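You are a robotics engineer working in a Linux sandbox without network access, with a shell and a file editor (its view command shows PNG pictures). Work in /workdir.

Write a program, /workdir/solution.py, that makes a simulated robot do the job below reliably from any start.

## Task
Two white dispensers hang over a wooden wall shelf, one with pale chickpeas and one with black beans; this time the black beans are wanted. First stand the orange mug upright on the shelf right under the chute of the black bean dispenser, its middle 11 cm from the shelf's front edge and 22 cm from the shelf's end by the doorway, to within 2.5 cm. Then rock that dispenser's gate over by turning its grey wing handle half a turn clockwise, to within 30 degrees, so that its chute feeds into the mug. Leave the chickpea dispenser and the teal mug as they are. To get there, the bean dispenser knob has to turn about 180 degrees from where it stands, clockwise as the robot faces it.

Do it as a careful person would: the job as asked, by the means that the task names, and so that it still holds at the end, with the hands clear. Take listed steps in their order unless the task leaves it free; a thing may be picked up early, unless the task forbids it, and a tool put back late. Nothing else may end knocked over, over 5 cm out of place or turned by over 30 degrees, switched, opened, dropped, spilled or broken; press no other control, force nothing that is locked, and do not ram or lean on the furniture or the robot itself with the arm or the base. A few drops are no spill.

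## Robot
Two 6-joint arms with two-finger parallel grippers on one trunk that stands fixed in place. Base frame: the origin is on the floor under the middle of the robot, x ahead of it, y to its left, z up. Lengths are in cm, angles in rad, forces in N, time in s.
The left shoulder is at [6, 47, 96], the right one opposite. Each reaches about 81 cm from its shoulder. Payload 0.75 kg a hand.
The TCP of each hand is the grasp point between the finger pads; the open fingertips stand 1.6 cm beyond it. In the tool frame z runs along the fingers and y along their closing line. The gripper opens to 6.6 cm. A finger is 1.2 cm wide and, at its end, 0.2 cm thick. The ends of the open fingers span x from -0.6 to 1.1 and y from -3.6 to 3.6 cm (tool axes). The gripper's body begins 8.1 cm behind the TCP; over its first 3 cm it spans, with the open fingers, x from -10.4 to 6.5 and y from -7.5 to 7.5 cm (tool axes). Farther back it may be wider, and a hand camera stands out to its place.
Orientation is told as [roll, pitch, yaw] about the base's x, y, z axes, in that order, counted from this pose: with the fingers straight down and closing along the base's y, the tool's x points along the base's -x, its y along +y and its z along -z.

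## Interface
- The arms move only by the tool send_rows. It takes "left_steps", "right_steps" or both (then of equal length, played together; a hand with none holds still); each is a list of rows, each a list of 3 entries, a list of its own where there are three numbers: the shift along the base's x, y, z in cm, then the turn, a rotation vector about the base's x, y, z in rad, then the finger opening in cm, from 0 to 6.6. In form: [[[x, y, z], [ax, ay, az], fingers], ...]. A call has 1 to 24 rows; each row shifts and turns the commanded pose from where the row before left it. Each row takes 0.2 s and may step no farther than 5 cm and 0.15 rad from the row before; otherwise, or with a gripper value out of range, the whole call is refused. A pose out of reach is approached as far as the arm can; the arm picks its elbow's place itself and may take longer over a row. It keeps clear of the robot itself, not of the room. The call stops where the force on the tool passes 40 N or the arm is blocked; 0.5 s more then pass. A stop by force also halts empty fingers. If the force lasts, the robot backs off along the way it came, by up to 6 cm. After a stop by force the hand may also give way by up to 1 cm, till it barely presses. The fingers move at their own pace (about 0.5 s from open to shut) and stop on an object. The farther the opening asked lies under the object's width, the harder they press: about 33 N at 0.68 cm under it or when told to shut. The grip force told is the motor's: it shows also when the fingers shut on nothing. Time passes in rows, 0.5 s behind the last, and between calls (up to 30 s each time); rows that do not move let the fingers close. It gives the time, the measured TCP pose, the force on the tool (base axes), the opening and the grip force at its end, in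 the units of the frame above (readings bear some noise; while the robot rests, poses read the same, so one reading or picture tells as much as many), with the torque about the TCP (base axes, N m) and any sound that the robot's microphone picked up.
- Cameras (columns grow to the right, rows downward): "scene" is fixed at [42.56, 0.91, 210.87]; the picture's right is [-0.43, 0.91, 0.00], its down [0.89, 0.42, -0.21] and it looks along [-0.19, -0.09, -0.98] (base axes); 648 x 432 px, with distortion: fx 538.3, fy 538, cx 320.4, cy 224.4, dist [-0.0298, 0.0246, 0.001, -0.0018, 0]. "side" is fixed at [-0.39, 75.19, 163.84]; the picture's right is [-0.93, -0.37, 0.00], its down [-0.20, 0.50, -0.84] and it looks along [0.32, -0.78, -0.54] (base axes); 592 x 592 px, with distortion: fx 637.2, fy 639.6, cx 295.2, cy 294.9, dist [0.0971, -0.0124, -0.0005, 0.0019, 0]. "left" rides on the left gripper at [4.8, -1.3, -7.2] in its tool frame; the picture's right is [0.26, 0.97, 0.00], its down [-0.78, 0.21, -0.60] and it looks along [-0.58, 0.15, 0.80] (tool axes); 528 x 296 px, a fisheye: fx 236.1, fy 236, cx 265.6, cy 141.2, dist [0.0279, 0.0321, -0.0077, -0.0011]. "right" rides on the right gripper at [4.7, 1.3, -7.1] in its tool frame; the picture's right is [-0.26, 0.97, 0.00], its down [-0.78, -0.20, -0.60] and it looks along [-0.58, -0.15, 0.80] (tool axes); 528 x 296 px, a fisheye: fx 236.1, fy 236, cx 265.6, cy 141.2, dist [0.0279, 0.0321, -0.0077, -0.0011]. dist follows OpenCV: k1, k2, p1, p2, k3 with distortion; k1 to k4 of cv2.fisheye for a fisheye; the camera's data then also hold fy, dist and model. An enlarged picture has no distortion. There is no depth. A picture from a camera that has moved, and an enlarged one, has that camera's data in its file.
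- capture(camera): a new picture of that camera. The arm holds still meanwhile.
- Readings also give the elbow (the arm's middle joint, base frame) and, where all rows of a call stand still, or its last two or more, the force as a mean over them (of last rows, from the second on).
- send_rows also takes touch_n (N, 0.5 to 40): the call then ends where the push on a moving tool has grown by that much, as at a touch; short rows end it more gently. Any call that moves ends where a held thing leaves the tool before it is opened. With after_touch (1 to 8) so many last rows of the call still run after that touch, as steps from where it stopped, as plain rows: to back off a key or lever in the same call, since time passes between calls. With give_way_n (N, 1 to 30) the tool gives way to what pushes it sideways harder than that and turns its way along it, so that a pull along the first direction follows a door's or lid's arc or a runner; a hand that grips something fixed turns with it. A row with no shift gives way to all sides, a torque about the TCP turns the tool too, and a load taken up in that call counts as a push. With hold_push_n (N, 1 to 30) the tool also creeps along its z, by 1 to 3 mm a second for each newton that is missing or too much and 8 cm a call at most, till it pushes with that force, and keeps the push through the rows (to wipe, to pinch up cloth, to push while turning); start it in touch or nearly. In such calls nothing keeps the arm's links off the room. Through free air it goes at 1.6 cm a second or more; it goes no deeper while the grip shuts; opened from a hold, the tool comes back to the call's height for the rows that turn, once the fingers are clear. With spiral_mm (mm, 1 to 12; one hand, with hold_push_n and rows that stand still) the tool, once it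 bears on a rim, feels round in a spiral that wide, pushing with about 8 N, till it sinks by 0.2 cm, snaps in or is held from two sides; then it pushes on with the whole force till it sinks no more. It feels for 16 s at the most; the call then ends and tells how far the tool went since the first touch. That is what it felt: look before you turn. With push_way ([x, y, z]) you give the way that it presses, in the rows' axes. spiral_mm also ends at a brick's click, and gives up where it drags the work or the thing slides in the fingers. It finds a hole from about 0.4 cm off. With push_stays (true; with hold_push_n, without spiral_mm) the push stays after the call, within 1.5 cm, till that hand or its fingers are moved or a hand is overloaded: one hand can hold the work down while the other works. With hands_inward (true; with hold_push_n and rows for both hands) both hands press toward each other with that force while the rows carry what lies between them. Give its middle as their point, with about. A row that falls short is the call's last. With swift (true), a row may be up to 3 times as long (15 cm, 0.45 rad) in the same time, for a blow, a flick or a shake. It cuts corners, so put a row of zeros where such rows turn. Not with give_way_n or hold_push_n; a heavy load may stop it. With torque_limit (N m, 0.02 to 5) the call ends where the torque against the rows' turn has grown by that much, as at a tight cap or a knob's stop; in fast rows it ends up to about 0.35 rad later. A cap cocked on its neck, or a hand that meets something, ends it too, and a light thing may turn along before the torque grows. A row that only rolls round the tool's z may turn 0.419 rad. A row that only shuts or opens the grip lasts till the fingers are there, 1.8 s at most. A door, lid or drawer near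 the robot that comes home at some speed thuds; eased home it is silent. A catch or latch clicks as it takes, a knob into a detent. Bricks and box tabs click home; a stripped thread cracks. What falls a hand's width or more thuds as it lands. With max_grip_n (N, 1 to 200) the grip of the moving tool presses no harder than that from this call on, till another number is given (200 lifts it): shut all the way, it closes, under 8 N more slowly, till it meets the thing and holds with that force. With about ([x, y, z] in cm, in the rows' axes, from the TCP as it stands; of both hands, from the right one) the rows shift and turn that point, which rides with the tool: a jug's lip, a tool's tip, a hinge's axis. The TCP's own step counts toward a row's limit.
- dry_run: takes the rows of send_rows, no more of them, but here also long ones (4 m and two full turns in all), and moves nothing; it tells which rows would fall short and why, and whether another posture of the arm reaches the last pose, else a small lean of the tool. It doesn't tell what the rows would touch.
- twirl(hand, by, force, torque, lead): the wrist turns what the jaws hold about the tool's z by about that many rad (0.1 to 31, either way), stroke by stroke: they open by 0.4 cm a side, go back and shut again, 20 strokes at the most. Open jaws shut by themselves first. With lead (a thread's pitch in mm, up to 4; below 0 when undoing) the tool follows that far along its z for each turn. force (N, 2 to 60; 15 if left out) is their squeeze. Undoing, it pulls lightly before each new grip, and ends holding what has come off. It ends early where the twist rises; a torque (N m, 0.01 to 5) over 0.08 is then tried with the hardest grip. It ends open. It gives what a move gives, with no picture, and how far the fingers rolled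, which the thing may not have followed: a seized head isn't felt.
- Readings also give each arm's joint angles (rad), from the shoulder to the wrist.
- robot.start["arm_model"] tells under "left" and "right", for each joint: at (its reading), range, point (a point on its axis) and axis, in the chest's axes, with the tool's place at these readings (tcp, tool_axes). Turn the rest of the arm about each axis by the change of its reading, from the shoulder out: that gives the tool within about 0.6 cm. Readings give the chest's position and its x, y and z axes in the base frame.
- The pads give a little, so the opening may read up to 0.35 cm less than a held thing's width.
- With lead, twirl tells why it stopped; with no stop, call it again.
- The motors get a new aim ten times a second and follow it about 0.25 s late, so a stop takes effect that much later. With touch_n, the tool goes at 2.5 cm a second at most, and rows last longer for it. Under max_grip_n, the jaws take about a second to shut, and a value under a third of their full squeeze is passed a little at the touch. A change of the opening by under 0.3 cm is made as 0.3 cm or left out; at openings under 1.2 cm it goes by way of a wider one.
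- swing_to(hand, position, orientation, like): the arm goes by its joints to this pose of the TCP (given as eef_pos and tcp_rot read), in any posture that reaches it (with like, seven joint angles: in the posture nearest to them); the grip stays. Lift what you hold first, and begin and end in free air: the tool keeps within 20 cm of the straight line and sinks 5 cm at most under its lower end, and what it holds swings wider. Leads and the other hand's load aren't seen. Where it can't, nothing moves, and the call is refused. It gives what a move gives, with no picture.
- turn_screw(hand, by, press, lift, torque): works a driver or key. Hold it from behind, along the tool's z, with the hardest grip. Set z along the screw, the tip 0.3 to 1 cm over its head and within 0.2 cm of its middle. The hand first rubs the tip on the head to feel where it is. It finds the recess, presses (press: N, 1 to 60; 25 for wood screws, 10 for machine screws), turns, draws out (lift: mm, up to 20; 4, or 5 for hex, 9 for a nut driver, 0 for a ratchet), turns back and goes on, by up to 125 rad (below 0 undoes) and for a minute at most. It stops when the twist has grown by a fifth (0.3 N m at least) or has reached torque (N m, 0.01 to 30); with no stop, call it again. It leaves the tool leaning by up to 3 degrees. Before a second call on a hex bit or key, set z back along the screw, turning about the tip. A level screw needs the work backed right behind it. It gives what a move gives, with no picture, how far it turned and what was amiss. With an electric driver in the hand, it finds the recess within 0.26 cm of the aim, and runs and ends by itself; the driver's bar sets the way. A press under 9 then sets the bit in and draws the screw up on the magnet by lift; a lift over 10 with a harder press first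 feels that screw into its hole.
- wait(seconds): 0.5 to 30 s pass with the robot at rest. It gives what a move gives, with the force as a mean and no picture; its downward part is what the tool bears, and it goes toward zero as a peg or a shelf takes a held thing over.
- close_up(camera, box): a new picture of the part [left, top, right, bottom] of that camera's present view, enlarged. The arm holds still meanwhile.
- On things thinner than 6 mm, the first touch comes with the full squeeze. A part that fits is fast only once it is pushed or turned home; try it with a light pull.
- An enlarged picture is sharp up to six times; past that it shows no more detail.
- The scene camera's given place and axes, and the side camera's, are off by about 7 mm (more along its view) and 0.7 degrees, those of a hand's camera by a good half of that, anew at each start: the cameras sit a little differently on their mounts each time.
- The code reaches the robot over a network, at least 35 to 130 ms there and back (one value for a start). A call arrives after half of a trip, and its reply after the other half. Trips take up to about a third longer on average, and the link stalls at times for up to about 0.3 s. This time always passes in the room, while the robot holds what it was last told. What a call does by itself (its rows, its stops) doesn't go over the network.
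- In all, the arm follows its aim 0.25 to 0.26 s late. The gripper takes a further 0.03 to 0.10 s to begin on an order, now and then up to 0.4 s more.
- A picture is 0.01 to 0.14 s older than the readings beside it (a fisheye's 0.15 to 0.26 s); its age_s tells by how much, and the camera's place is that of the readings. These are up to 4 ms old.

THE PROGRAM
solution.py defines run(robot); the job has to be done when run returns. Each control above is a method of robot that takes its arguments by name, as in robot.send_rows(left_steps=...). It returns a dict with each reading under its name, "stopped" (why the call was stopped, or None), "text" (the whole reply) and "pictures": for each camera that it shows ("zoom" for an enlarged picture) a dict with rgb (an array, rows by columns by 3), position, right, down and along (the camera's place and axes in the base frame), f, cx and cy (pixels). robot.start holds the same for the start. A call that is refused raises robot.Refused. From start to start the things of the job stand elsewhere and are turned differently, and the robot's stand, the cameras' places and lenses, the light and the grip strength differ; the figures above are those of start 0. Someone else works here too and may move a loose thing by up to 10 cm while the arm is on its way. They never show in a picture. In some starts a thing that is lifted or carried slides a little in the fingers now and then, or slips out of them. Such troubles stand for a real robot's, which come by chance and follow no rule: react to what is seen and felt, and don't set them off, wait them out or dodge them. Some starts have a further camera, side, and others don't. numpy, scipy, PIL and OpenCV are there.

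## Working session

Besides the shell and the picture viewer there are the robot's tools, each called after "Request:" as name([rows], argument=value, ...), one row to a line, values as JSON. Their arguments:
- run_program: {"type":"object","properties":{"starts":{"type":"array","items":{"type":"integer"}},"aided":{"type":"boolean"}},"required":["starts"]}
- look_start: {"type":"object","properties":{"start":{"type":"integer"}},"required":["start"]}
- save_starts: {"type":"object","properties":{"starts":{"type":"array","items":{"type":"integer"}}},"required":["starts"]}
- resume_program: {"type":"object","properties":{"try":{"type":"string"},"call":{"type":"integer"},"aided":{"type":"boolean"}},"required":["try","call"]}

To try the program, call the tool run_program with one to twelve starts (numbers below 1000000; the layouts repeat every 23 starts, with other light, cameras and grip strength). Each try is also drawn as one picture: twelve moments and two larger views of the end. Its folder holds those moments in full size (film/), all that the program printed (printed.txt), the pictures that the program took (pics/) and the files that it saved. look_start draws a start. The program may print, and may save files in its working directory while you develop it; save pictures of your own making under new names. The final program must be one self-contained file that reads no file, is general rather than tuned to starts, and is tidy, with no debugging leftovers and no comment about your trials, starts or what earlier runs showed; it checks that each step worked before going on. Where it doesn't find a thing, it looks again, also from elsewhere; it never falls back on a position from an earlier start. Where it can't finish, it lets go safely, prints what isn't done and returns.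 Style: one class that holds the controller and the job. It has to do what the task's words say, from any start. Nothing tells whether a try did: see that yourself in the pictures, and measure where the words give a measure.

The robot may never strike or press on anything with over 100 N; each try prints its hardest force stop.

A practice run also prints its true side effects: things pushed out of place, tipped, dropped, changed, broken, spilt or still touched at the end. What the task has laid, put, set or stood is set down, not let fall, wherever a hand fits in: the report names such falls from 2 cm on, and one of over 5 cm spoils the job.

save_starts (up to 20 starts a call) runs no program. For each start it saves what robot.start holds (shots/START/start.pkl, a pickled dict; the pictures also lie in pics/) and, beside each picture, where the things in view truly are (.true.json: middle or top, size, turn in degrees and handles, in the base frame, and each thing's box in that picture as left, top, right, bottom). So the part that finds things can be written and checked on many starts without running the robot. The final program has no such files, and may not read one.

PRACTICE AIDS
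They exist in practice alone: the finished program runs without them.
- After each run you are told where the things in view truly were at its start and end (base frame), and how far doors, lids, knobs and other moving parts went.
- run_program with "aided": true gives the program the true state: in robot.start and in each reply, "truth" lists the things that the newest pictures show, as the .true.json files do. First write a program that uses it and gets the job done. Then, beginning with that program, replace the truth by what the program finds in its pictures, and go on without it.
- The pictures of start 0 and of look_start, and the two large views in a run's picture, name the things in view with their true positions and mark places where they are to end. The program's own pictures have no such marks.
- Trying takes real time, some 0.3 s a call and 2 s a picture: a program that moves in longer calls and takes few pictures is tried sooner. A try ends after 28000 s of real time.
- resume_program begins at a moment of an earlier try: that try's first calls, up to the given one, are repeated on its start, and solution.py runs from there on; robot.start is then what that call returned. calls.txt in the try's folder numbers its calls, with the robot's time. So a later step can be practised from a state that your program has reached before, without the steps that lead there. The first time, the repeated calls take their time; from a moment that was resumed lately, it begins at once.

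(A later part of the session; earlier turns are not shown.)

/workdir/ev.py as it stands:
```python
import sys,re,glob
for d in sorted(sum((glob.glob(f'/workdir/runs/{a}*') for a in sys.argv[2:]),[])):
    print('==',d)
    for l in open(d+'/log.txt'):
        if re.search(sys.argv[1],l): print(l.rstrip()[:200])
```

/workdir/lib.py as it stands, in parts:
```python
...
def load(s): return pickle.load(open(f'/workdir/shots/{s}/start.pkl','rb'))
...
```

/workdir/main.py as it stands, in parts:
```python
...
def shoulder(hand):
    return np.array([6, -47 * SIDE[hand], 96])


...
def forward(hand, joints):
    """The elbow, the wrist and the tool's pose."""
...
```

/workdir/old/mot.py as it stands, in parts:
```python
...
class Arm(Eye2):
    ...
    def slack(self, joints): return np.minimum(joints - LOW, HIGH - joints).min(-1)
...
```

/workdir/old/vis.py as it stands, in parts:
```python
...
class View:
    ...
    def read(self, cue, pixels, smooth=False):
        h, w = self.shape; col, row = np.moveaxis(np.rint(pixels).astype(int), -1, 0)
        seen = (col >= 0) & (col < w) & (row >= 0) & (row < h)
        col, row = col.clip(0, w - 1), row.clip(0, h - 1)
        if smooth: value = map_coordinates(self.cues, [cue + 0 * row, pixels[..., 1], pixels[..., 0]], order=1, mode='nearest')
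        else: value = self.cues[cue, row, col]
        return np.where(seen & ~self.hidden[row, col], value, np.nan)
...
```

Request:
run_program(starts=[0,2,3,4,5,6,8,9,13,16,17,19])

```text
start 0: the program ran to its end; ended at 253 s after 172 calls; force stops 0; side effects: none; picture: runs/019_start0/film.png
truly, at the start (base frame, cm): orange beaker middle [41.6, -2.2, 100.3], turned 90.0 degrees; dispenser shelf top [47.4, -1.0, 96.0], turned 90.0 degrees; bean dispenser knob middle [43.2, -15.0, 116.5], turned to 0.0 degrees (shut 0.0, open 360.0); teal beaker middle [49.6, 23.4, 100.3], turned -70.0 degrees; chickpea dispenser knob middle [43.2, 15.0, 116.5], turned to 0.0 degrees (shut 0.0, open 360.0); open bag of peanuts middle [31.0, 75.6, 85.7], turned 0.0 degrees; open bag of peanuts middle [18.0, 75.6, 85.7], turned 0.0 degrees
truly, at the end (base frame, cm): orange beaker middle [45.7, -8.9, 100.3], turned 90.0 degrees; dispenser shelf top [47.4, -1.0, 96.0], turned 90.0 degrees; bean dispenser knob middle [43.2, -15.0, 116.5], turned to 0.0 degrees (shut 0.0, open 360.0); teal beaker middle [49.6, 23.4, 100.3], turned -70.0 degrees; chickpea dispenser knob middle [43.2, 15.0, 116.5], turned to 0.0 degrees (shut 0.0, open 360.0); open bag of peanuts middle [31.0, 75.6, 85.7], turned 0.0 degrees; open bag of peanuts middle [18.0, 75.6, 85.7], turned 0.0 degrees
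truly, parts that move: bean dispenser knob turns from 0 (shut) to 360 (open) degrees: 0 at the start, 0 to 0 on the way, 0 at the end; chickpea dispenser knob turns from 0 (shut) to 360 (open) degrees: 0 at the start, 0 to 0 on the way, 0 at the end; top left odds drawer slides from 0 (shut) to 188 (open) mm: 0 at the start, 0 to 0 on the way, 0 at the end; top right odds drawer slides from 0 (shut) to 188 (open) mm: 0 at the start, 0 to 0 on the way, 0 at the end
  released w 6.6 room 4.5 F 15
Looking again: the mug is not where it was.
  released w 6.6 room 3.5 F 17
Looking again: the mug is not where it was.
  released w 2.99 room 2.1 F 16
Looking again: the mug is not where it was.
  released w 6.6 room 3.6 F 17
Looking again: the mug is not where it was.
  released w 6.6 room 1.9 F 17
Looking again: the mug is not where it was.
  released w 6.6 room 3.4 F 16
Looking again: the mug is not where it was.
  released w 6.6 room 3.4 F 16
Looking again: the mug is not where it was.
  released w 2.99 room 1.9 F 17
Looking again: the mug is not where it was.
  released w 6.6 room 3.2 F 15
Looking again: the mug is not where it was.
  released w 6.6 room 2.1 F 16
Looking again: the mug is not where it was.
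Not done: the orange mug is not known to stand under the bean chute.
Not done: the wing handle has turned 0 of 180 degrees.
end [-3.2   3.98 90.27]?? teal [  0.2   40.05 290.32] 253s cpu 56

start 2: the program ran to its end; ended at 158 s after 126 calls; force stops 0; side effects: none; picture: runs/019_start2/film.png
truly, at the start (base frame, cm): orange beaker middle [46.5, 25.9, 100.3], turned 90.0 degrees; dispenser shelf top [47.4, 19.0, 96.0], turned 90.0 degrees; bean dispenser knob middle [43.2, 5.0, 116.5], turned to 0.0 degrees (shut 0.0, open 360.0); chickpea dispenser knob middle [43.2, 35.0, 116.5], turned to 0.0 degrees (shut 0.0, open 360.0); teal beaker middle [49.6, 46.2, 100.3], turned -70.0 degrees
truly, at the end (base frame, cm): orange beaker middle [49.1, 5.8, 100.3], turned 108.0 degrees; dispenser shelf top [47.4, 19.0, 96.0], turned 90.0 degrees; bean dispenser knob middle [43.2, 5.0, 116.5], turned to 178.9 degrees (shut 0.0, open 360.0); chickpea dispenser knob middle [43.2, 35.0, 116.5], turned to 0.0 degrees (shut 0.0, open 360.0); teal beaker middle [49.6, 46.2, 100.3], turned -70.0 degrees
truly, parts that move: bean dispenser knob turns from 0 (shut) to 360 (open) degrees: 0 at the start, 0 to 178.9 on the way, 178.9 at the end; chickpea dispenser knob turns from 0 (shut) to 360 (open) degrees: 0 at the start, 0 to 0 on the way, 0 at the end; top left odds drawer slides from 0 (shut) to 188 (open) mm: 0 at the start, 0 to 0 on the way, 0 at the end; top right odds drawer slides from 0 (shut) to 188 (open) mm: 0 at the start, 0 to 0 on the way, 0 at the end
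REFUSED it found no way there; nothing moved [ 0.26 -0.82  1.7   0.09  1.99  0.11] [ 0.55 -1.33  0.    1.81  0.18  2.09  0.23]
  released w 6.6 room 7.0 F 14
Looking again: the mug is not where it was.
REFUSED it found no way there; nothing moved [ 1.67 -0.88  2.54 -1.8   0.71 -0.76] [ 2.18 -1.26  0.    2.61 -1.82  0.21 -0.29]
took [-4.06 26.19 89.47] 1.7 L0 h-90/70f 0>15@1,-1 w 0.85 room 3.3 F 11
  released w 0.84 room 2.5 F 20
wing left [  0.65  -0.93 107.8 ] w 0.98 [-7.6  -0.04 20.62]
  turned 179 w 0.98 F 17
end [  0.7   -0.96 107.35] teal [  0.23  42.98 289.08] 158s cpu 28

start 3: the program ran to its end; ended at 117 s after 94 calls; force stops 0; side effects: none; picture: runs/019_start3/film.png
truly, at the start (base frame, cm): orange beaker middle [52.4, -1.1, 100.3], turned 90.0 degrees; dispenser shelf top [52.4, 4.0, 96.0], turned 90.0 degrees; bean dispenser knob middle [48.2, -10.0, 116.5], turned to 0.0 degrees (shut 0.0, open 360.0); chickpea dispenser knob middle [48.2, 20.0, 116.5], turned to 0.0 degrees (shut 0.0, open 360.0); teal beaker middle [58.4, 18.3, 100.3], turned -70.0 degrees; open bag of peanuts middle [36.0, 80.6, 85.7], turned 0.0 degrees; open bag of peanuts middle [23.0, 80.6, 85.7], turned 0.0 degrees
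truly, at the end (base frame, cm): orange beaker middle [53.9, -8.6, 100.3], turned 94.0 degrees; dispenser shelf top [52.4, 4.0, 96.0], turned 90.0 degrees; bean dispenser knob middle [48.2, -10.0, 116.5], turned to 178.9 degrees (shut 0.0, open 360.0); chickpea dispenser knob middle [48.2, 20.0, 116.5], turned to 0.0 degrees (shut 0.0, open 360.0); teal beaker middle [58.4, 18.3, 100.3], turned -70.0 degrees; open bag of peanuts middle [36.0, 80.6, 85.7], turned 0.0 degrees; open bag of peanuts middle [23.0, 80.6, 85.7], turned 0.0 degrees
truly, parts that move: bean dispenser knob turns from 0 (shut) to 360 (open) degrees: 0 at the start, 0 to 178.9 on the way, 178.9 at the end; chickpea dispenser knob turns from 0 (shut) to 360 (open) degrees: 0 at the start, 0 to 0 on the way, 0 at the end; top right odds drawer slides from 0 (shut) to 188 (open) mm: 0 at the start, 0 to 0 on the way, 0 at the end; top left odds drawer slides from 0 (shut) to 188 (open) mm: 0 at the start, 0 to 0 on the way, 0 at the end
took [-1.51  6.84 88.29] 1.3 L0 h-60/62n -31>-31@0,-1 w 0.78 room 2.9 F 18
  released w 0.76 room 2.9 F 28
wing right [ 0.04 -0.55 94.14] w 1.0 [-7.49  0.03 20.47]
  turned 179 w 1.0 F 21
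end [ 0.03 -0.47 93.99] teal [  3.96  29.85 289.44] 117s cpu 19

start 4: the program ran to its end; ended at 126 s after 91 calls; force stops 0; side effects: none; picture: runs/019_start4/film.png
truly, at the start (base frame, cm): orange beaker middle [48.6, 14.2, 100.3], turned 90.0 degrees; dispenser shelf top [52.4, 9.0, 96.0], turned 90.0 degrees; bean dispenser knob middle [48.2, -5.0, 116.5], turned to 0.0 degrees (shut 0.0, open 360.0); chickpea dispenser knob middle [48.2, 25.0, 116.5], turned to 0.0 degrees (shut 0.0, open 360.0); teal beaker middle [54.6, 34.1, 100.3], turned -70.0 degrees
truly, at the end (base frame, cm): orange beaker middle [53.4, -4.0, 100.3], turned 120.0 degrees; dispenser shelf top [52.4, 9.0, 96.0], turned 90.0 degrees; bean dispenser knob middle [48.2, -5.0, 116.5], turned to 179.0 degrees (shut 0.0, open 360.0); chickpea dispenser knob middle [48.2, 25.0, 116.5], turned to 0.0 degrees (shut 0.0, open 360.0); teal beaker middle [54.6, 34.1, 100.3], turned -70.0 degrees
truly, parts that move: bean dispenser knob turns from 0 (shut) to 360 (open) degrees: 0 at the start, 0 to 179 on the way, 179 at the end; chickpea dispenser knob turns from 0 (shut) to 360 (open) degrees: 0 at the start, 0 to 0 on the way, 0 at the end; top left odds drawer slides from 0 (shut) to 188 (open) mm: 0 at the start, 0 to 0 on the way, 0 at the end; top right odds drawer slides from 0 (shut) to 188 (open) mm: 0 at the start, 0 to 0 on the way, 0 at the end
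took [-5.2  17.03 90.5 ] 1.3 L0 h-60/70f -30>0@1,-1 w 0.81 room 3.8 F 13
  released w 0.81 room 2.9 F 24
REFUSED it found no way there; nothing moved [ 1.64  0.54  1.33 -0.53  0.33 -0.65] [ 2.13  0.38  0.    1.42  0.29 -0.46  0.1 ]
wing left [  0.33  -0.67 119.8 ] w 0.98 [-7.52 -0.02 20.37]
  turned 179 w 0.98 F 26
end [  0.44  -0.67 120.19] teal [  0.28  40.83 288.22] 126s cpu 17

start 5: the program ran to its end; ended at 132 s after 104 calls; force stops 0; side effects: none; picture: runs/019_start5/film.png
truly, at the start (base frame, cm): orange beaker middle [48.0, 24.0, 100.3], turned 90.0 degrees; dispenser shelf top [47.4, 19.0, 96.0], turned 90.0 degrees; bean dispenser knob middle [43.2, 5.0, 116.5], turned to 0.0 degrees (shut 0.0, open 360.0); chickpea dispenser knob middle [43.2, 35.0, 116.5], turned to 0.0 degrees (shut 0.0, open 360.0); teal beaker middle [49.6, 41.3, 100.3], turned -70.0 degrees
truly, at the end (base frame, cm): orange beaker middle [49.1, 5.9, 100.3], turned 104.0 degrees; dispenser shelf top [47.4, 19.0, 96.0], turned 90.0 degrees; bean dispenser knob middle [43.2, 5.0, 116.5], turned to 179.2 degrees (shut 0.0, open 360.0); chickpea dispenser knob middle [43.2, 35.0, 116.5], turned to 0.0 degrees (shut 0.0, open 360.0); teal beaker middle [49.6, 41.3, 100.3], turned -70.0 degrees
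truly, parts that move: bean dispenser knob turns from 0 (shut) to 360 (open) degrees: 0 at the start, 0 to 179.2 on the way, 179.2 at the end; chickpea dispenser knob turns from 0 (shut) to 360 (open) degrees: 0 at the start, 0 to 0 on the way, 0 at the end; top left odds drawer slides from 0 (shut) to 188 (open) mm: 0 at the start, 0 to 0 on the way, 0 at the end; top right odds drawer slides from 0 (shut) to 188 (open) mm: 0 at the start, 0 to 0 on the way, 0 at the end
  released w 6.59 room 7.0 F 13
Looking again: the mug is not where it was.
took [-2.13  8.3  91.05] 1.4 L0 h-75/70f -15>-0@1,-1 w 0.84 room 3.3 F 13
  released w 0.84 room 3.2 F 17
REFUSED it found no way there; nothing moved [ 1.59  0.22  1.7  -0.56  0.29 -0.07] [ 2.05  0.12  0.    1.56  0.4  -0.45  1.03]
wing left [  0.35  -0.96 103.33] w 1.0 [-7.45 -0.01 20.64]
  turned 179 w 1.0 F 15
end [  0.45  -0.95 104.  ] teal [  0.11  38.02 290.83] 132s cpu 22

start 6: the program ran to its end; ended at 109 s after 86 calls; force stops 0; side effects: none; picture: runs/019_start6/film.png
truly, at the start (base frame, cm): orange beaker middle [53.0, 20.3, 100.3], turned 90.0 degrees; dispenser shelf top [52.4, 14.0, 96.0], turned 90.0 degrees; bean dispenser knob middle [48.2, 0.0, 116.5], turned to 0.0 degrees (shut 0.0, open 360.0); chickpea dispenser knob middle [48.2, 30.0, 116.5], turned to 0.0 degrees (shut 0.0, open 360.0); teal beaker middle [54.6, 39.7, 100.3], turned -70.0 degrees
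truly, at the end (base frame, cm): orange beaker middle [54.0, 1.0, 100.3], turned 104.0 degrees; dispenser shelf top [52.4, 14.0, 96.0], turned 90.0 degrees; bean dispenser knob middle [48.2, 0.0, 116.5], turned to 179.2 degrees (shut 0.0, open 360.0); chickpea dispenser knob middle [48.2, 30.0, 116.5], turned to 0.0 degrees (shut 0.0, open 360.0); teal beaker middle [54.6, 39.7, 100.3], turned -70.0 degrees
truly, parts that move: bean dispenser knob turns from 0 (shut) to 360 (open) degrees: 0 at the start, -0.1 to 179.2 on the way, 179.2 at the end; chickpea dispenser knob turns from 0 (shut) to 360 (open) degrees: 0 at the start, 0 to 0 on the way, 0 at the end; top right odds drawer slides from 0 (shut) to 188 (open) mm: 0 at the start, 0 to 0 on the way, 0 at the end; top left odds drawer slides from 0 (shut) to 188 (open) mm: 0 at the start, 0 to 0 on the way, 0 at the end
took [-1.04 18.42 89.37] 1.8 L0 h-90/70f -2>13@1,-1 w 0.86 room 3.0 F 15
  released w 0.86 room 2.3 F 26
wing left [  0.3   -0.89 104.33] w 0.97 [-7.41 -0.03 20.52]
  turned 179 w 0.97 F 22
end [  0.38  -0.92 105.32] teal [  0.22  41.33 287.42] 109s cpu 17

start 8: the program ran to its end; ended at 140 s after 109 calls; force stops 0; side effects: none; picture: runs/019_start8/film.png
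truly, at the start (base frame, cm): orange beaker middle [42.0, 3.2, 100.3], turned 90.0 degrees; dispenser shelf top [47.4, -1.0, 96.0], turned 90.0 degrees; bean dispenser knob middle [43.2, -15.0, 116.5], turned to 0.0 degrees (shut 0.0, open 360.0); chickpea dispenser knob middle [43.2, 15.0, 116.5], turned to 0.0 degrees (shut 0.0, open 360.0); teal beaker middle [49.6, 21.4, 100.3], turned -70.0 degrees; open bag of peanuts middle [31.0, 75.6, 85.7], turned 0.0 degrees; open bag of peanuts middle [18.0, 75.6, 85.7], turned 0.0 degrees
truly, at the end (base frame, cm): orange beaker middle [48.8, -13.7, 100.3], turned 98.0 degrees; dispenser shelf top [47.4, -1.0, 96.0], turned 90.0 degrees; bean dispenser knob middle [43.2, -15.0, 116.5], turned to 179.7 degrees (shut 0.0, open 360.0); chickpea dispenser knob middle [43.2, 15.0, 116.5], turned to 0.0 degrees (shut 0.0, open 360.0); teal beaker middle [49.6, 21.4, 100.3], turned -70.0 degrees; open bag of peanuts middle [31.0, 75.6, 85.7], turned 0.0 degrees
truly, parts that move: bean dispenser knob turns from 0 (shut) to 360 (open) degrees: 0 at the start, 0 to 179.7 on the way, 179.7 at the end; chickpea dispenser knob turns from 0 (shut) to 360 (open) degrees: 0 at the start, 0 to 0 on the way, 0 at the end; top left odds drawer slides from 0 (shut) to 188 (open) mm: 0 at the start, 0 to 0 on the way, 0 at the end; top right odds drawer slides from 0 (shut) to 188 (open) mm: 0 at the start, 0 to 0 on the way, 0 at the end
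  released w 6.59 room 4.6 F 17
Looking again: the mug is not where it was.
took [-3.26  8.61 87.83] 1.4 L0 h-60/62n -29>-29@0,-1 w 0.82 room 2.9 F 18
  released w 0.78 room 2.7 F 31
wing right [ 0.05 -0.61 97.46] w 0.97 [-7.59 -0.04 20.46]
  turned 180 w 0.97 F 16
end [ 0.09 -0.6  98.05] teal [  0.07  38.12 290.27] 140s cpu 25

start 9: the program ran to its end; ended at 122 s after 95 calls; force stops 0; side effects: none; picture: runs/019_start9/film.png
truly, at the start (base frame, cm): orange beaker middle [42.3, 12.3, 100.3], turned 90.0 degrees; dispenser shelf top [47.4, 9.0, 96.0], turned 90.0 degrees; bean dispenser knob middle [43.2, -5.0, 116.5], turned to 0.0 degrees (shut 0.0, open 360.0); chickpea dispenser knob middle [43.2, 25.0, 116.5], turned to 0.0 degrees (shut 0.0, open 360.0); teal beaker middle [49.6, 37.1, 100.3], turned -70.0 degrees
truly, at the end (base frame, cm): orange beaker middle [48.4, -3.6, 100.3], turned 120.0 degrees; dispenser shelf top [47.4, 9.0, 96.0], turned 90.0 degrees; bean dispenser knob middle [43.2, -5.0, 116.5], turned to 180.0 degrees (shut 0.0, open 360.0); chickpea dispenser knob middle [43.2, 25.0, 116.5], turned to 0.0 degrees (shut 0.0, open 360.0); teal beaker middle [49.6, 37.1, 100.3], turned -70.0 degrees
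truly, parts that move: bean dispenser knob turns from 0 (shut) to 360 (open) degrees: 0 at the start, 0 to 180 on the way, 180 at the end; chickpea dispenser knob turns from 0 (shut) to 360 (open) degrees: 0 at the start, 0 to 0 on the way, 0 at the end; top left odds drawer slides from 0 (shut) to 188 (open) mm: 0 at the start, 0 to 0 on the way, 0 at the end; top right odds drawer slides from 0 (shut) to 188 (open) mm: 0 at the start, 0 to 0 on the way, 0 at the end
REFUSED it found no way there; nothing moved [ 1.41 -0.35  2.05 -1.6   1.08 -1.45] [ 1.26 -0.41  0.    2.35 -2.44  0.88 -1.2 ]
took [-6.52 15.17 90.87] 1.3 L0 h-60/70f -30>0@1,-1 w 0.83 room 4.0 F 13
  released w 0.83 room 3.9 F 24
wing left [  0.27  -0.23 119.6 ] w 0.99 [-7.58  0.01 20.14]
  turned 179 w 0.99 F 24
end [  0.29  -0.27 120.47] teal [  0.12  43.76 288.16] 122s cpu 18

start 13: the program ran to its end; ended at 126 s after 95 calls; force stops 0; side effects: none; picture: runs/019_start13/film.png
truly, at the start (base frame, cm): orange beaker middle [49.1, 8.3, 100.3], turned 90.0 degrees; dispenser shelf top [52.4, 4.0, 96.0], turned 90.0 degrees; bean dispenser knob middle [48.2, -10.0, 116.5], turned to 0.0 degrees (shut 0.0, open 360.0); chickpea dispenser knob middle [48.2, 20.0, 116.5], turned to 0.0 degrees (shut 0.0, open 360.0); teal beaker middle [54.6, 30.6, 100.3], turned -70.0 degrees; open bag of peanuts middle [36.0, 80.6, 85.7], turned 0.0 degrees; open bag of peanuts middle [23.0, 80.6, 85.7], turned 0.0 degrees
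truly, at the end (base frame, cm): orange beaker middle [53.8, -9.0, 100.3], turned 118.0 degrees; dispenser shelf top [52.4, 4.0, 96.0], turned 90.0 degrees; bean dispenser knob middle [48.2, -10.0, 116.5], turned to 179.6 degrees (shut 0.0, open 360.0); chickpea dispenser knob middle [48.2, 20.0, 116.5], turned to 0.0 degrees (shut 0.0, open 360.0); teal beaker middle [54.6, 30.6, 100.3], turned -70.0 degrees
truly, parts that move: bean dispenser knob turns from 0 (shut) to 360 (open) degrees: 0 at the start, 0 to 179.6 on the way, 179.6 at the end; chickpea dispenser knob turns from 0 (shut) to 360 (open) degrees: 0 at the start, 0 to 0 on the way, 0 at the end; top left odds drawer slides from 0 (shut) to 188 (open) mm: 0 at the start, 0 to 0 on the way, 0 at the end; top right odds drawer slides from 0 (shut) to 188 (open) mm: 0 at the start, 0 to 0 on the way, 0 at the end
took [-4.73 16.04 90.55] 1.3 L0 h-60/70f -30>-0@1,-1 w 0.81 room 3.9 F 15
  released w 0.81 room 2.7 F 32
wing right [  0.69  -0.8  118.33] w 1.0 [-7.41 -0.03 20.65]
  turned 179 w 1.0 F 17
end [  0.65  -0.8  118.07] teal [ -0.05  42.06 290.15] 126s cpu 19

start 16: the program ran to its end; ended at 185 s after 143 calls; force stops 0; side effects: none; picture: runs/019_start16/film.png
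truly, at the start (base frame, cm): orange beaker middle [51.2, -13.0, 100.3], turned 90.0 degrees; dispenser shelf top [57.4, 4.0, 96.0], turned 90.0 degrees; bean dispenser knob middle [53.2, -10.0, 116.5], turned to 0.0 degrees (shut 0.0, open 360.0); chickpea dispenser knob middle [53.2, 20.0, 116.5], turned to 0.0 degrees (shut 0.0, open 360.0); open bag of peanuts middle [28.0, 80.6, 85.7], turned 0.0 degrees; open bag of peanuts middle [41.0, 80.6, 85.7], turned 0.0 degrees
truly, at the end (base frame, cm): orange beaker middle [59.1, -9.1, 100.3], turned 124.0 degrees; dispenser shelf top [57.4, 4.0, 96.0], turned 90.0 degrees; bean dispenser knob middle [53.2, -10.0, 116.5], turned to 179.7 degrees (shut 0.0, open 360.0); chickpea dispenser knob middle [53.2, 20.0, 116.5], turned to 0.0 degrees (shut 0.0, open 360.0); open bag of peanuts middle [28.0, 80.6, 85.7], turned 0.0 degrees; open bag of peanuts middle [41.0, 80.6, 85.7], turned 0.0 degrees; open bag of peanuts middle [15.0, 80.6, 85.7], turned 0.0 degrees
truly, parts that move: bean dispenser knob turns from 0 (shut) to 360 (open) degrees: 0 at the start, 0 to 179.7 on the way, 179.7 at the end; chickpea dispenser knob turns from 0 (shut) to 360 (open) degrees: 0 at the start, 0 to 0 on the way, 0 at the end; top left odds drawer slides from 0 (shut) to 188 (open) mm: 0 at the start, 0 to 0 on the way, 0 at the end; top right odds drawer slides from 0 (shut) to 188 (open) mm: 0 at the start, 0 to 0 on the way, 0 at the end
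REFUSED it found no way there; nothing moved [ 1.12  0.29  1.1  -1.18  1.33 -1.31] [ 1.34  0.62  0.    0.86 -1.62  1.2  -1.64]
  released w 3.4 room 4.1 F 26
Looking again: the mug is not where it was.
  released w 3.4 room 4.4 F 27
Looking again: the mug is not where it was.
took [-8.24 -4.94 87.37] 1.2 L1 h-45/70f -44>-14@1,-1 w 0.84 room 3.8 F 19
  released w 0.84 room 3.8 F 36
wing right [  1.04  -0.73 123.03] w 1.0 [-7.49 -0.01 20.31]
  turned 180 w 1.0 F 11
end [  1.1   -0.74 124.01] teal [  0.15  24.45 290.33] 185s cpu 28

start 17: the program ran to its end; ended at 173 s after 140 calls; force stops 0; side effects: none; picture: runs/019_start17/film.png
truly, at the start (base frame, cm): orange beaker middle [49.6, 3.6, 100.3], turned 90.0 degrees; dispenser shelf top [52.4, 4.0, 96.0], turned 90.0 degrees; bean dispenser knob middle [48.2, -10.0, 116.5], turned to 0.0 degrees (shut 0.0, open 360.0); chickpea dispenser knob middle [48.2, 20.0, 116.5], turned to 0.0 degrees (shut 0.0, open 360.0); teal beaker middle [54.6, 25.1, 100.3], turned -70.0 degrees; open bag of peanuts middle [36.0, 80.6, 85.7], turned 0.0 degrees; open bag of peanuts middle [23.0, 80.6, 85.7], turned 0.0 degrees
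truly, at the end (base frame, cm): orange beaker middle [53.2, -9.4, 100.3], turned 142.0 degrees; dispenser shelf top [52.4, 4.0, 96.0], turned 90.0 degrees; bean dispenser knob middle [48.2, -10.0, 116.5], turned to 179.0 degrees (shut 0.0, open 360.0); chickpea dispenser knob middle [48.2, 20.0, 116.5], turned to 0.0 degrees (shut 0.0, open 360.0); teal beaker middle [54.6, 25.1, 100.3], turned -70.0 degrees; open bag of peanuts middle [36.0, 80.6, 85.7], turned 0.0 degrees
truly, parts that move: bean dispenser knob turns from 0 (shut) to 360 (open) degrees: 0 at the start, -0.1 to 179 on the way, 179 at the end; chickpea dispenser knob turns from 0 (shut) to 360 (open) degrees: 0 at the start, 0 to 0 on the way, 0 at the end; top left odds drawer slides from 0 (shut) to 188 (open) mm: 0 at the start, 0 to 0 on the way, 0 at the end; top right odds drawer slides from 0 (shut) to 188 (open) mm: 0 at the start, 0 to 0 on the way, 0 at the end
took [-4.18 11.42 90.32] 1.3 L0 h-60/70f -30>-0@1,-1 w 0.83 room 3.3 F 14
  released w 0.83 room 3.3 F 37
took [ -2.87   1.15 143.39] 1.0 L0 h0/55f -37>-37@1,-1 w 0.83 room 3.3 F 19
  released w 0.83 room 3.4 F 29
wing right [  0.63  -0.64 142.05] w 1.01 [-7.44 -0.04 20.27]
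  turned 179 w 1.01 F 15
end [  0.68  -0.62 141.34] teal [  0.08  36.83 288.15] 173s cpu 24

start 19: the program ran to its end; ended at 124 s after 93 calls; force stops 0; side effects: none; picture: runs/019_start19/film.png
truly, at the start (base frame, cm): orange beaker middle [52.5, 5.1, 100.3], turned 90.0 degrees; dispenser shelf top [52.4, 4.0, 96.0], turned 90.0 degrees; bean dispenser knob middle [48.2, -10.0, 116.5], turned to 0.0 degrees (shut 0.0, open 360.0); chickpea dispenser knob middle [48.2, 20.0, 116.5], turned to 0.0 degrees (shut 0.0, open 360.0); teal beaker middle [54.6, 25.5, 100.3], turned -70.0 degrees; open bag of peanuts middle [36.0, 80.6, 85.7], turned 0.0 degrees; open bag of peanuts middle [23.0, 80.6, 85.7], turned 0.0 degrees
truly, at the end (base frame, cm): orange beaker middle [53.9, -9.4, 100.3], turned 106.0 degrees; dispenser shelf top [52.4, 4.0, 96.0], turned 90.0 degrees; bean dispenser knob middle [48.2, -10.0, 116.5], turned to 179.6 degrees (shut 0.0, open 360.0); chickpea dispenser knob middle [48.2, 20.0, 116.5], turned to 0.0 degrees (shut 0.0, open 360.0); teal beaker middle [54.6, 25.5, 100.3], turned -70.0 degrees
truly, parts that move: bean dispenser knob turns from 0 (shut) to 360 (open) degrees: 0 at the start, 0 to 179.6 on the way, 179.6 at the end; chickpea dispenser knob turns from 0 (shut) to 360 (open) degrees: 0 at the start, 0 to 0 on the way, 0 at the end; top left odds drawer slides from 0 (shut) to 188 (open) mm: 0 at the start, 0 to 0 on the way, 0 at the end; top right odds drawer slides from 0 (shut) to 188 (open) mm: 0 at the start, 0 to 0 on the way, 0 at the end
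took [-1.71 13.33 89.83] 1.4 L0 h-75/70f -14>1@1,-1 w 0.76 room 2.6 F 15
  released w 0.76 room 2.5 F 36
wing right [  0.33  -1.25 105.34] w 0.99 [-7.36 -0.05 20.49]
  turned 179 w 0.99 F 21
end [  0.35  -1.19 105.02] teal [  0.14  37.3  289.54] 124s cpu 20
```

```bash
cd /workdir && python ev.py 'study left orange|follow orange|evidence orange|plan \[' 019_start0 | head -48 | cut -c1-110; python ev.py 'study left orange|follow orange|evidence orange|plan \[' 019_start16 | head -40| cut -c1-110; python ev.py 'move|took|released' 019_start17 | sed -n 10,36p
```

```text
== /workdir/runs/019_start0
0s  follow orange False [0. 0. 0.]??
0s    evidence orange -0.51 max 0.41 at 92
0s plan [-7.1  10.78 91.06] 1.6 L0 h-45/70f -44>-14@1,-1 3s
13s   #12 study left orange shelf 186/204 ok [-7.45 11.   89.17]
13s    evidence orange 0.82 max 0.82 at 89
13s  follow orange True [-7.45 11.   89.17]
17s   #15 study left orange shelf 146/164 ok [-7.41 11.04 88.56]
17s    evidence orange 0.70 max 0.70 at 89
17s  follow orange True [-7.41 11.04 88.56]
17s plan [-7.41 11.04 88.56] 1.2 L0 h-45/70f -46>-16@1,-1 3s
27s   #16 study left orange shelf 14/173 FAIL [-7.41 11.04 88.56]
27s  follow orange False [-7.41 11.04 88.56]
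41s  follow orange False [-7.41 11.03 88.57]??
41s   #19 study left orange 47/62 ok [-3.1   4.15 -1.39]??
41s    evidence orange -0.16 max 0.32 at 89
41s   #20 study left orange 89/99 ok [-3.11  4.13 88.56]
41s plan [-3.11  4.13 88.56] 1.2 L0 h-45/62n -46>-46@0,-1 3s
51s   #21 study left orange shelf 174/184 ok [-3.08  3.92 89.49]
51s    evidence orange 0.46 max 0.69 at 17
51s  follow orange False [-3.08  3.92 89.49]
63s  follow orange False [-3.09  3.93 89.5 ]??
63s   #24 study left orange 57/70 ok [-3.22  4.2   0.93]??
63s    evidence orange -0.14 max 0.42 at 85
63s   #25 study left orange 104/111 ok [-3.2   4.21 88.14]
63s plan [-3.2   4.21 88.14] 1.2 L0 h-45/62n -47>-47@0,-1 3s
73s   #26 study left orange shelf 127/128 ok [-3.14  4.06 90.16]
73s    evidence orange 0.44 max 0.64 at 6
73s  follow orange True [-3.14  4.06 90.16]
81s   #27 study left orange shelf 203/207 ok [-3.06  3.85 89.59]
81s    evidence orange 0.52 max 0.74 at 18
81s  follow orange False [-3.06  3.85 89.59]
92s  follow orange False [-3.06  3.85 89.6 ]??
92s   #30 study left orange 59/66 ok [-3.34  4.29  4.61]??
92s    evidence orange 0.00 max 0.83 at 89
92s   #31 study left orange 132/155 ok [-3.34  4.24 89.01]
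92s plan [-3.34  4.24 89.01] 1.2 L0 h-45/62n -46>-46@0,-1 3s
102s   #32 study left orange shelf 201/202 ok [-3.17  3.97 89.06]
102s    evidence orange 0.46 max 0.74 at 17
102s  follow orange False [-3.17  3.97 89.06]
114s  follow orange False [-3.17  3.97 89.06]??
114s   #35 study left orange 61/71 ok [-3.18  4.13 -0.87]??
114s    evidence orange -0.16 max 0.29 at 83
114s   #36 study left orange 97/112 ok [-3.16  4.15 87.44]
114s plan [-3.16  4.15 87.44] 1.2 L0 h-45/62n -48>-48@0,-1 2s
125s   #37 study left orange shelf 112/114 ok [-3.19  4.02 90.39]
125s    evidence orange 0.41 max 0.67 at 6
125s  follow orange False [-3.19  4.02 90.39]
== /workdir/runs/019_start16
0s  follow orange False [0. 0. 0.]??
0s    evidence orange -0.15 max 0.96 at 87
0s plan [-7.79 -4.84 89.11] 1.7 L0 h-30/62n -61>-31@1,-1 2s
14s   #13 study left orange shelf 159/180 ok [-8.03 -4.88 88.92]
14s    evidence orange 0.89 max 0.89 at 89
14s  follow orange True [-8.03 -4.88 88.92]
18s   #16 study left orange shelf 138/166 ok [-7.95 -4.83 89.31]
18s    evidence orange 0.69 max 0.69 at 89
18s  follow orange True [-7.95 -4.83 89.31]
18s plan [-7.95 -4.83 89.31] 1.3 L0 h-30/62n -61>-31@1,-1 2s
26s   #17 study left orange shelf 136/142 ok [-7.9  -4.8  90.06]
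26s    evidence orange 0.05 max 0.07 at 84
26s  follow orange True [-7.9  -4.8  90.06]
31s   #18 study left orange shelf 139/139 ok [-7.79 -4.87 90.53]
31s    evidence orange 0.11 max 0.29 at 349
31s  follow orange True [-7.79 -4.87 90.53]
35s   #19 study left orange shelf 169/171 ok [-7.71 -5.02 90.71]
35s    evidence orange 0.12 max 0.44 at 355
35s  follow orange False [-7.71 -5.02 90.71]
46s  follow orange False [-7.71 -5.01 90.71]??
46s   #22 study left orange 41/48 ok [-7.88 -4.84  0.67]??
46s    evidence orange -0.17 max 0.43 at 91
46s   #23 study left orange 85/92 ok [-7.88 -4.88 88.04]
46s plan [-7.88 -4.88 88.04] 1.3 L0 h-30/62n -62>-32@1,-1 2s
54s   #24 study left orange shelf 145/148 ok [-7.83 -4.99 89.49]
54s    evidence orange 0.03 max 0.03 at 83
54s  follow orange True [-7.83 -4.99 89.49]
59s   #25 study left orange shelf 129/132 ok [-7.68 -5.02 90.76]
59s    evidence orange 0.09 max 0.14 at 85
59s  follow orange True [-7.68 -5.02 90.76]
62s   #26 study left orange shelf 152/153 ok [-7.7  -5.04 90.74]
62s    evidence orange 0.12 max 0.44 at 355
62s  follow orange False [-7.7  -5.04 90.74]
73s  follow orange False [-7.7  -5.04 90.75]??
73s   #29 study left orange 58/64 ok [-7.87 -4.84  0.6 ]??
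73s    evidence orange -0.11 max 0.51 at 91
73s   #30 study left orange 90/114 ok [-7.87 -4.89 90.56]
73s plan [-7.87 -4.89 90.56] 1.2 L1 h-45/70f -44>-14@1,-1 2s
85s   #31 study left orange shelf 174/179 ok [-8.04 -5.14 88.92]
42s     move [-0.19 -0.06  0.35] miss [ 0.09 -0.05 -0.09] 0.4 w 0.83
43s     move [-1.2  -0.21 -0.09] miss [ 0.02 -0.01 -0.38] 1.2 w 0.83
44s     move [ 0.02 -0.01 -0.38] miss [ 0.08 -0.04 -0.08] 0.4 w 0.83
45s     move [-1.16 -0.41 -0.08] miss [-0.14 -0.07  0.11] 0.3 w 0.83
46s     move [-1.31 -0.65  0.11] miss [-0.13  0.08 -0.07] 0.3 w 0.83
48s     move [ 0.76 -2.   -0.03] miss [ 0.14 -0.05 -0.04] 0.2 w 0.83
49s     move [ 0.9  -2.05 -0.07] miss [-0.    0.07  0.01] 0.1 w 0.83
50s     move [ 0.82 -2.    0.  ] miss [-0.02 -0.05  0.21] 0.3 w 0.83
52s     move [ 0.8  -2.06  0.21] miss [-0.11 -0.09  0.05] 0.2 w 0.83
53s     move [ 0.77 -2.09  0.02] miss [0.01 0.24 0.  ] 0.2 w 0.83
54s     move [ 0.77 -1.85  0.03] miss [-0.04  0.12 -0.  ] 0.1 w 0.83
55s     move [-0.04  0.12 -0.  ] miss [-0.    0.12  0.41] 0.3 w 0.83
56s     move [-0.    0.12  0.41] miss [-0.02  0.03 -0.91] 0.7 w 0.83
57s     move [-0.02  0.03 -0.91] miss [0.08 0.06 0.8 ] 0.4 w 0.83
58s     move [0.08 0.06 0.8 ] miss [ 0.01 -0.06 -0.42] 0.4 w 0.83
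59s     move [ 0.01 -0.06 -0.42] miss [ 0.16 -0.06  1.18] 0.9 w 0.83
60s     move [ 0.16 -0.06  1.18] miss [ 0.01 -0.   -0.74] 0.2 w 0.83
61s     move [ 0.   0.  -0.7] miss [-0.05  0.05 -0.07] 0.5 w 0.83
63s     move [ 0.   0.  -0.7] miss [ 0.09 -0.17  0.91] 1.0 w 0.83
65s     move [-1.41  0.    0.51] miss [ 0.16  0.18 -1.03] 0.8 w 2.63
66s     move [-1.25  0.19 -0.52] miss [-0.04  0.05 -0.06] 0.3 w 2.63
67s     move [-1.45  0.05  0.45] miss [-0.02  0.01 -0.3 ] 0.2 w 2.63
68s     move [-1.43  0.02  0.21] miss [ 0.02 -0.04  0.04] 0.2 w 2.63
68s   released w 0.83 room 3.3 F 37
84s     move [-0.53  0.4  -1.64] miss [-0.12 -0.13  0.15] 0.7 w 4.21
85s     move [-0.65  0.27 -1.49] miss [-0.04 -0.1  -0.18] 0.4 w 4.21
86s     move [-0.57  0.3  -1.82] miss [-0.11 -0.02  0.01] 0.5 w 4.21
```

View /workdir/runs/019_start0/dbg1.jpg

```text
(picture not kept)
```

```bash
cd /workdir && cat > t12.py <<'E'
import pickle,glob,sys,numpy as np,cv2
exec(open('main.py').read())
np.set_printoptions(precision=1,suppress=True,linewidth=200)
M=[]
for d in sorted(sum((glob.glob(f'runs/{a}*') for a in sys.argv[1:]),[])):
    for m in pickle.load(open(d+'/moves.pkl','rb')): M.append((d,*m))
q,e,l,pl,r=[np.array([m[k] for m in M]) for k in range(1,6)];op=np.array([m[6] for m in M])
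step=e-q;moved=r-q;sg=np.sign(step);act=np.abs(step)>.002;slack=np.where(act,sg*pl-l,0);over=(moved-step)*sg*1000
reach=np.array([norm((forward('left',k)[1]-shoulder('left'))[:2]) for k in q])
for j in range(6):
    rev=act[:,j]&(np.abs(slack[:,j])>1.7*pl[:,j]);same=act[:,j]&(np.abs(slack[:,j])<.2*pl[:,j])
    print('q',j+1,'rev n',rev.sum(),np.percentile(over[rev,j],[2,10,50,90,98]),'same n',same.sum(),np.percentile(over[same,j],[2,10,50,90,98]),'idle',np.percentile(moved[~act[:,j],j]*1000,[2,50,98]))
for j in (1,2):
  rev=act[:,j]&(np.abs(slack[:,j])>1.7*pl[:,j])
  for lo,hi in ((0,35),(35,45),(45,52),(52,56),(56,62)):
    for s in (1,-1):
      k=rev&(reach>lo)&(reach<=hi)&(sg[:,j]==s)
      if k.sum(): print('q',j+1,lo,hi,s,k.sum(),'slack',np.abs(slack[k,j]).mean().round(3),'over',np.percentile(over[k,j],[0,25,50,75,100]))
for i,m in enumerate(M):
    if m[0].endswith('start17') and 53<m[7]<68: print(round(m[7]),'q',q[i].round(2)*1,'step',step[i]*1000,'slack',slack[i]*1000,'moved',moved[i]*1000)
E
python t12.py 019
```

```text
q 1 rev n 23 [-4.5 -2.8  2.9  5.8  6.7] same n 318 [-4.6 -2.5  0.1  2.6  4.6] idle [-2.  0.  3.]
q 2 rev n 68 [-15.  -12.1  -6.5  -0.8   5.7] same n 393 [-11.7  -3.8   0.3   3.8   7.7] idle [-4.   0.   9.2]
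q 3 rev n 56 [-15.1  -8.9   0.2  17.8  33.3] same n 359 [-13.7  -7.2  -0.6   5.   12. ] idle [-9.9  0.  17.6]
q 4 rev n 115 [-44.7 -13.7   3.4  19.9  34.5] same n 328 [-25.1 -11.1  -0.2  10.3  22.1] idle [-34.2  -2.   13. ]
q 5 rev n 95 [-7.8 -4.1  4.1  8.8 13.1] same n 318 [-8.9 -5.5  0.6  6.  10.2] idle [-8.4  0.   7.4]
q 6 rev n 130 [-46.4 -16.1   4.5  21.8  42.7] same n 308 [-27.  -12.   -0.5  10.   18.5] idle [-22.4   0.   13.8]
q 2 0 35 1 9 slack 0.022 over [-12.4 -10.5  -8.5  -3.5  -2.2]
q 2 0 35 -1 7 slack 0.023 over [-13.8 -10.9  -9.4  -8.9   6. ]
q 2 35 45 1 4 slack 0.032 over [-10.9  -8.7  -7.7  -7.1  -5.8]
q 2 35 45 -1 16 slack 0.031 over [-13.3  -6.7  -4.2  -2.8   2.2]
q 2 45 52 1 6 slack 0.037 over [-16.6 -11.5  -8.9  -8.1  -1.3]
q 2 45 52 -1 11 slack 0.038 over [-15.1 -11.3  -8.8  -4.9   5.1]
q 2 52 56 1 1 slack 0.041 over [0.3 0.3 0.3 0.3 0.3]
q 2 52 56 -1 6 slack 0.041 over [-6.9 -6.1 -4.8 -3.2 -1.3]
q 2 56 62 1 2 slack 0.044 over [-4.5 -4.1 -3.6 -3.2 -2.8]
q 2 56 62 -1 6 slack 0.044 over [-10.2  -7.5  -4.9  -3.3   6.5]
q 3 0 35 1 2 slack 0.016 over [-4.  -2.5 -1.1  0.3  1.7]
q 3 0 35 -1 5 slack 0.015 over [-9.5 -4.7 -0.9  0.8  3.9]
q 3 35 45 1 11 slack 0.015 over [-4.5 -1.9  0.3  3.3  5.5]
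q 3 35 45 -1 5 slack 0.015 over [-5.5 -4.4 -3.9 -3.2 14.6]
q 3 45 52 1 9 slack 0.016 over [-14.7  -6.9  -1.    6.   16. ]
q 3 45 52 -1 4 slack 0.015 over [-15.1  -3.8   0.9   2.3   3.4]
q 3 52 56 1 8 slack 0.016 over [-14.3  -4.4  -0.5   6.4  20.8]
q 3 56 62 1 8 slack 0.016 over [-16.   -6.2   1.2   9.2  40.5]
q 3 56 62 -1 4 slack 0.016 over [ 0.3  2.7 11.5 23.3 34.5]
54 q [ 1.1  0.8  0.9 -1.2  1.1 -1.7] step [   3.3  116.5 -218.5   46.7   38.9 -103.7] slack [0. 0. 0. 0. 0. 0.] moved [   4.  126. -236.   49.   43. -113.]
55 q [ 1.1  0.9  0.7 -1.2  1.1 -1.8] step [-0.7 -9.5 17.5 -2.3 -4.1  9.3] slack [  0.  -44.3  16.   -8.  -10.    8. ] moved [ 0. -4. 21. -7. -9. 14.]
56 q [ 1.1  0.9  0.7 -1.2  1.1 -1.8] step [-0.7 -5.5 -3.5  4.7  4.9 -4.7] slack [  0.   0. -16.   8.  10.  -8.] moved [  0.  -2. -38.  14.  18. -23.]
57 q [ 1.1  0.9  0.7 -1.2  1.1 -1.9] step [ -0.7  -3.5  34.5  -9.3 -13.1  18.3] slack [  0.   0.  16.  -8. -10.   8.] moved [  0.  -3.  57. -14. -23.  38.]
58 q [ 1.1  0.9  0.7 -1.2  1.1 -1.8] step [ -0.7  -0.5 -22.5   4.7   9.9 -19.7] slack [  0.   0. -16.   8.  10.  -8.] moved [  0.  -4. -26.   1.  14. -22.]
59 q [ 1.1  0.9  0.7 -1.2  1.1 -1.8] step [-0.7  3.5  3.5  3.7 -4.1  2.3] slack [  0.   44.1  16.    0.  -10.    8. ] moved [  0.  -1.  44.   0. -16.  24.]
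60 q [ 1.1  0.9  0.7 -1.2  1.1 -1.8] step [ -0.7   4.5 -40.5   3.7  11.9 -21.7] slack [  0.   0. -16.   0.  10.  -8.] moved [  0.   3. -60.   9.  20. -40.]
61 q [ 1.1  0.9  0.7 -1.2  1.1 -1.9] step [  0.    0.7  22.  -10.5  -8.2  23.7] slack [  0.   0.  16.  -8. -10.   8.] moved [  0.   2.  21. -17. -11.  33.]
63 q [ 1.1  0.9  0.7 -1.2  1.1 -1.8] step [  0.    1.7  20.  -10.4  -7.5  22.9] slack [0. 0. 0. 0. 0. 0.] moved [  0.   0.  48. -14. -10.  33.]
65 q [ 1.1  0.9  0.7 -1.2  1.1 -1.8] step [ 22.2 -40.5  60.1 -11.2  14.4  28.9] slack [  4.  -44.1   0.    0.   10.    0. ] moved [ 26. -47.  43.  -9.  19.  19.]
66 q [ 1.1  0.9  0.8 -1.2  1.1 -1.8] step [ 18.8 -29.8  68.3 -10.4  11.9  33.7] slack [0. 0. 0. 0. 0. 0.] moved [ 19. -26.  61. -12.  14.  35.]
67 q [ 1.1  0.8  0.8 -1.2  1.2 -1.7] step [ 22.9 -36.6  51.5  -4.2  16.2  18.6] slack [0. 0. 0. 0. 0. 0.] moved [ 23. -37.  44.  -4.  19.  13.]
```

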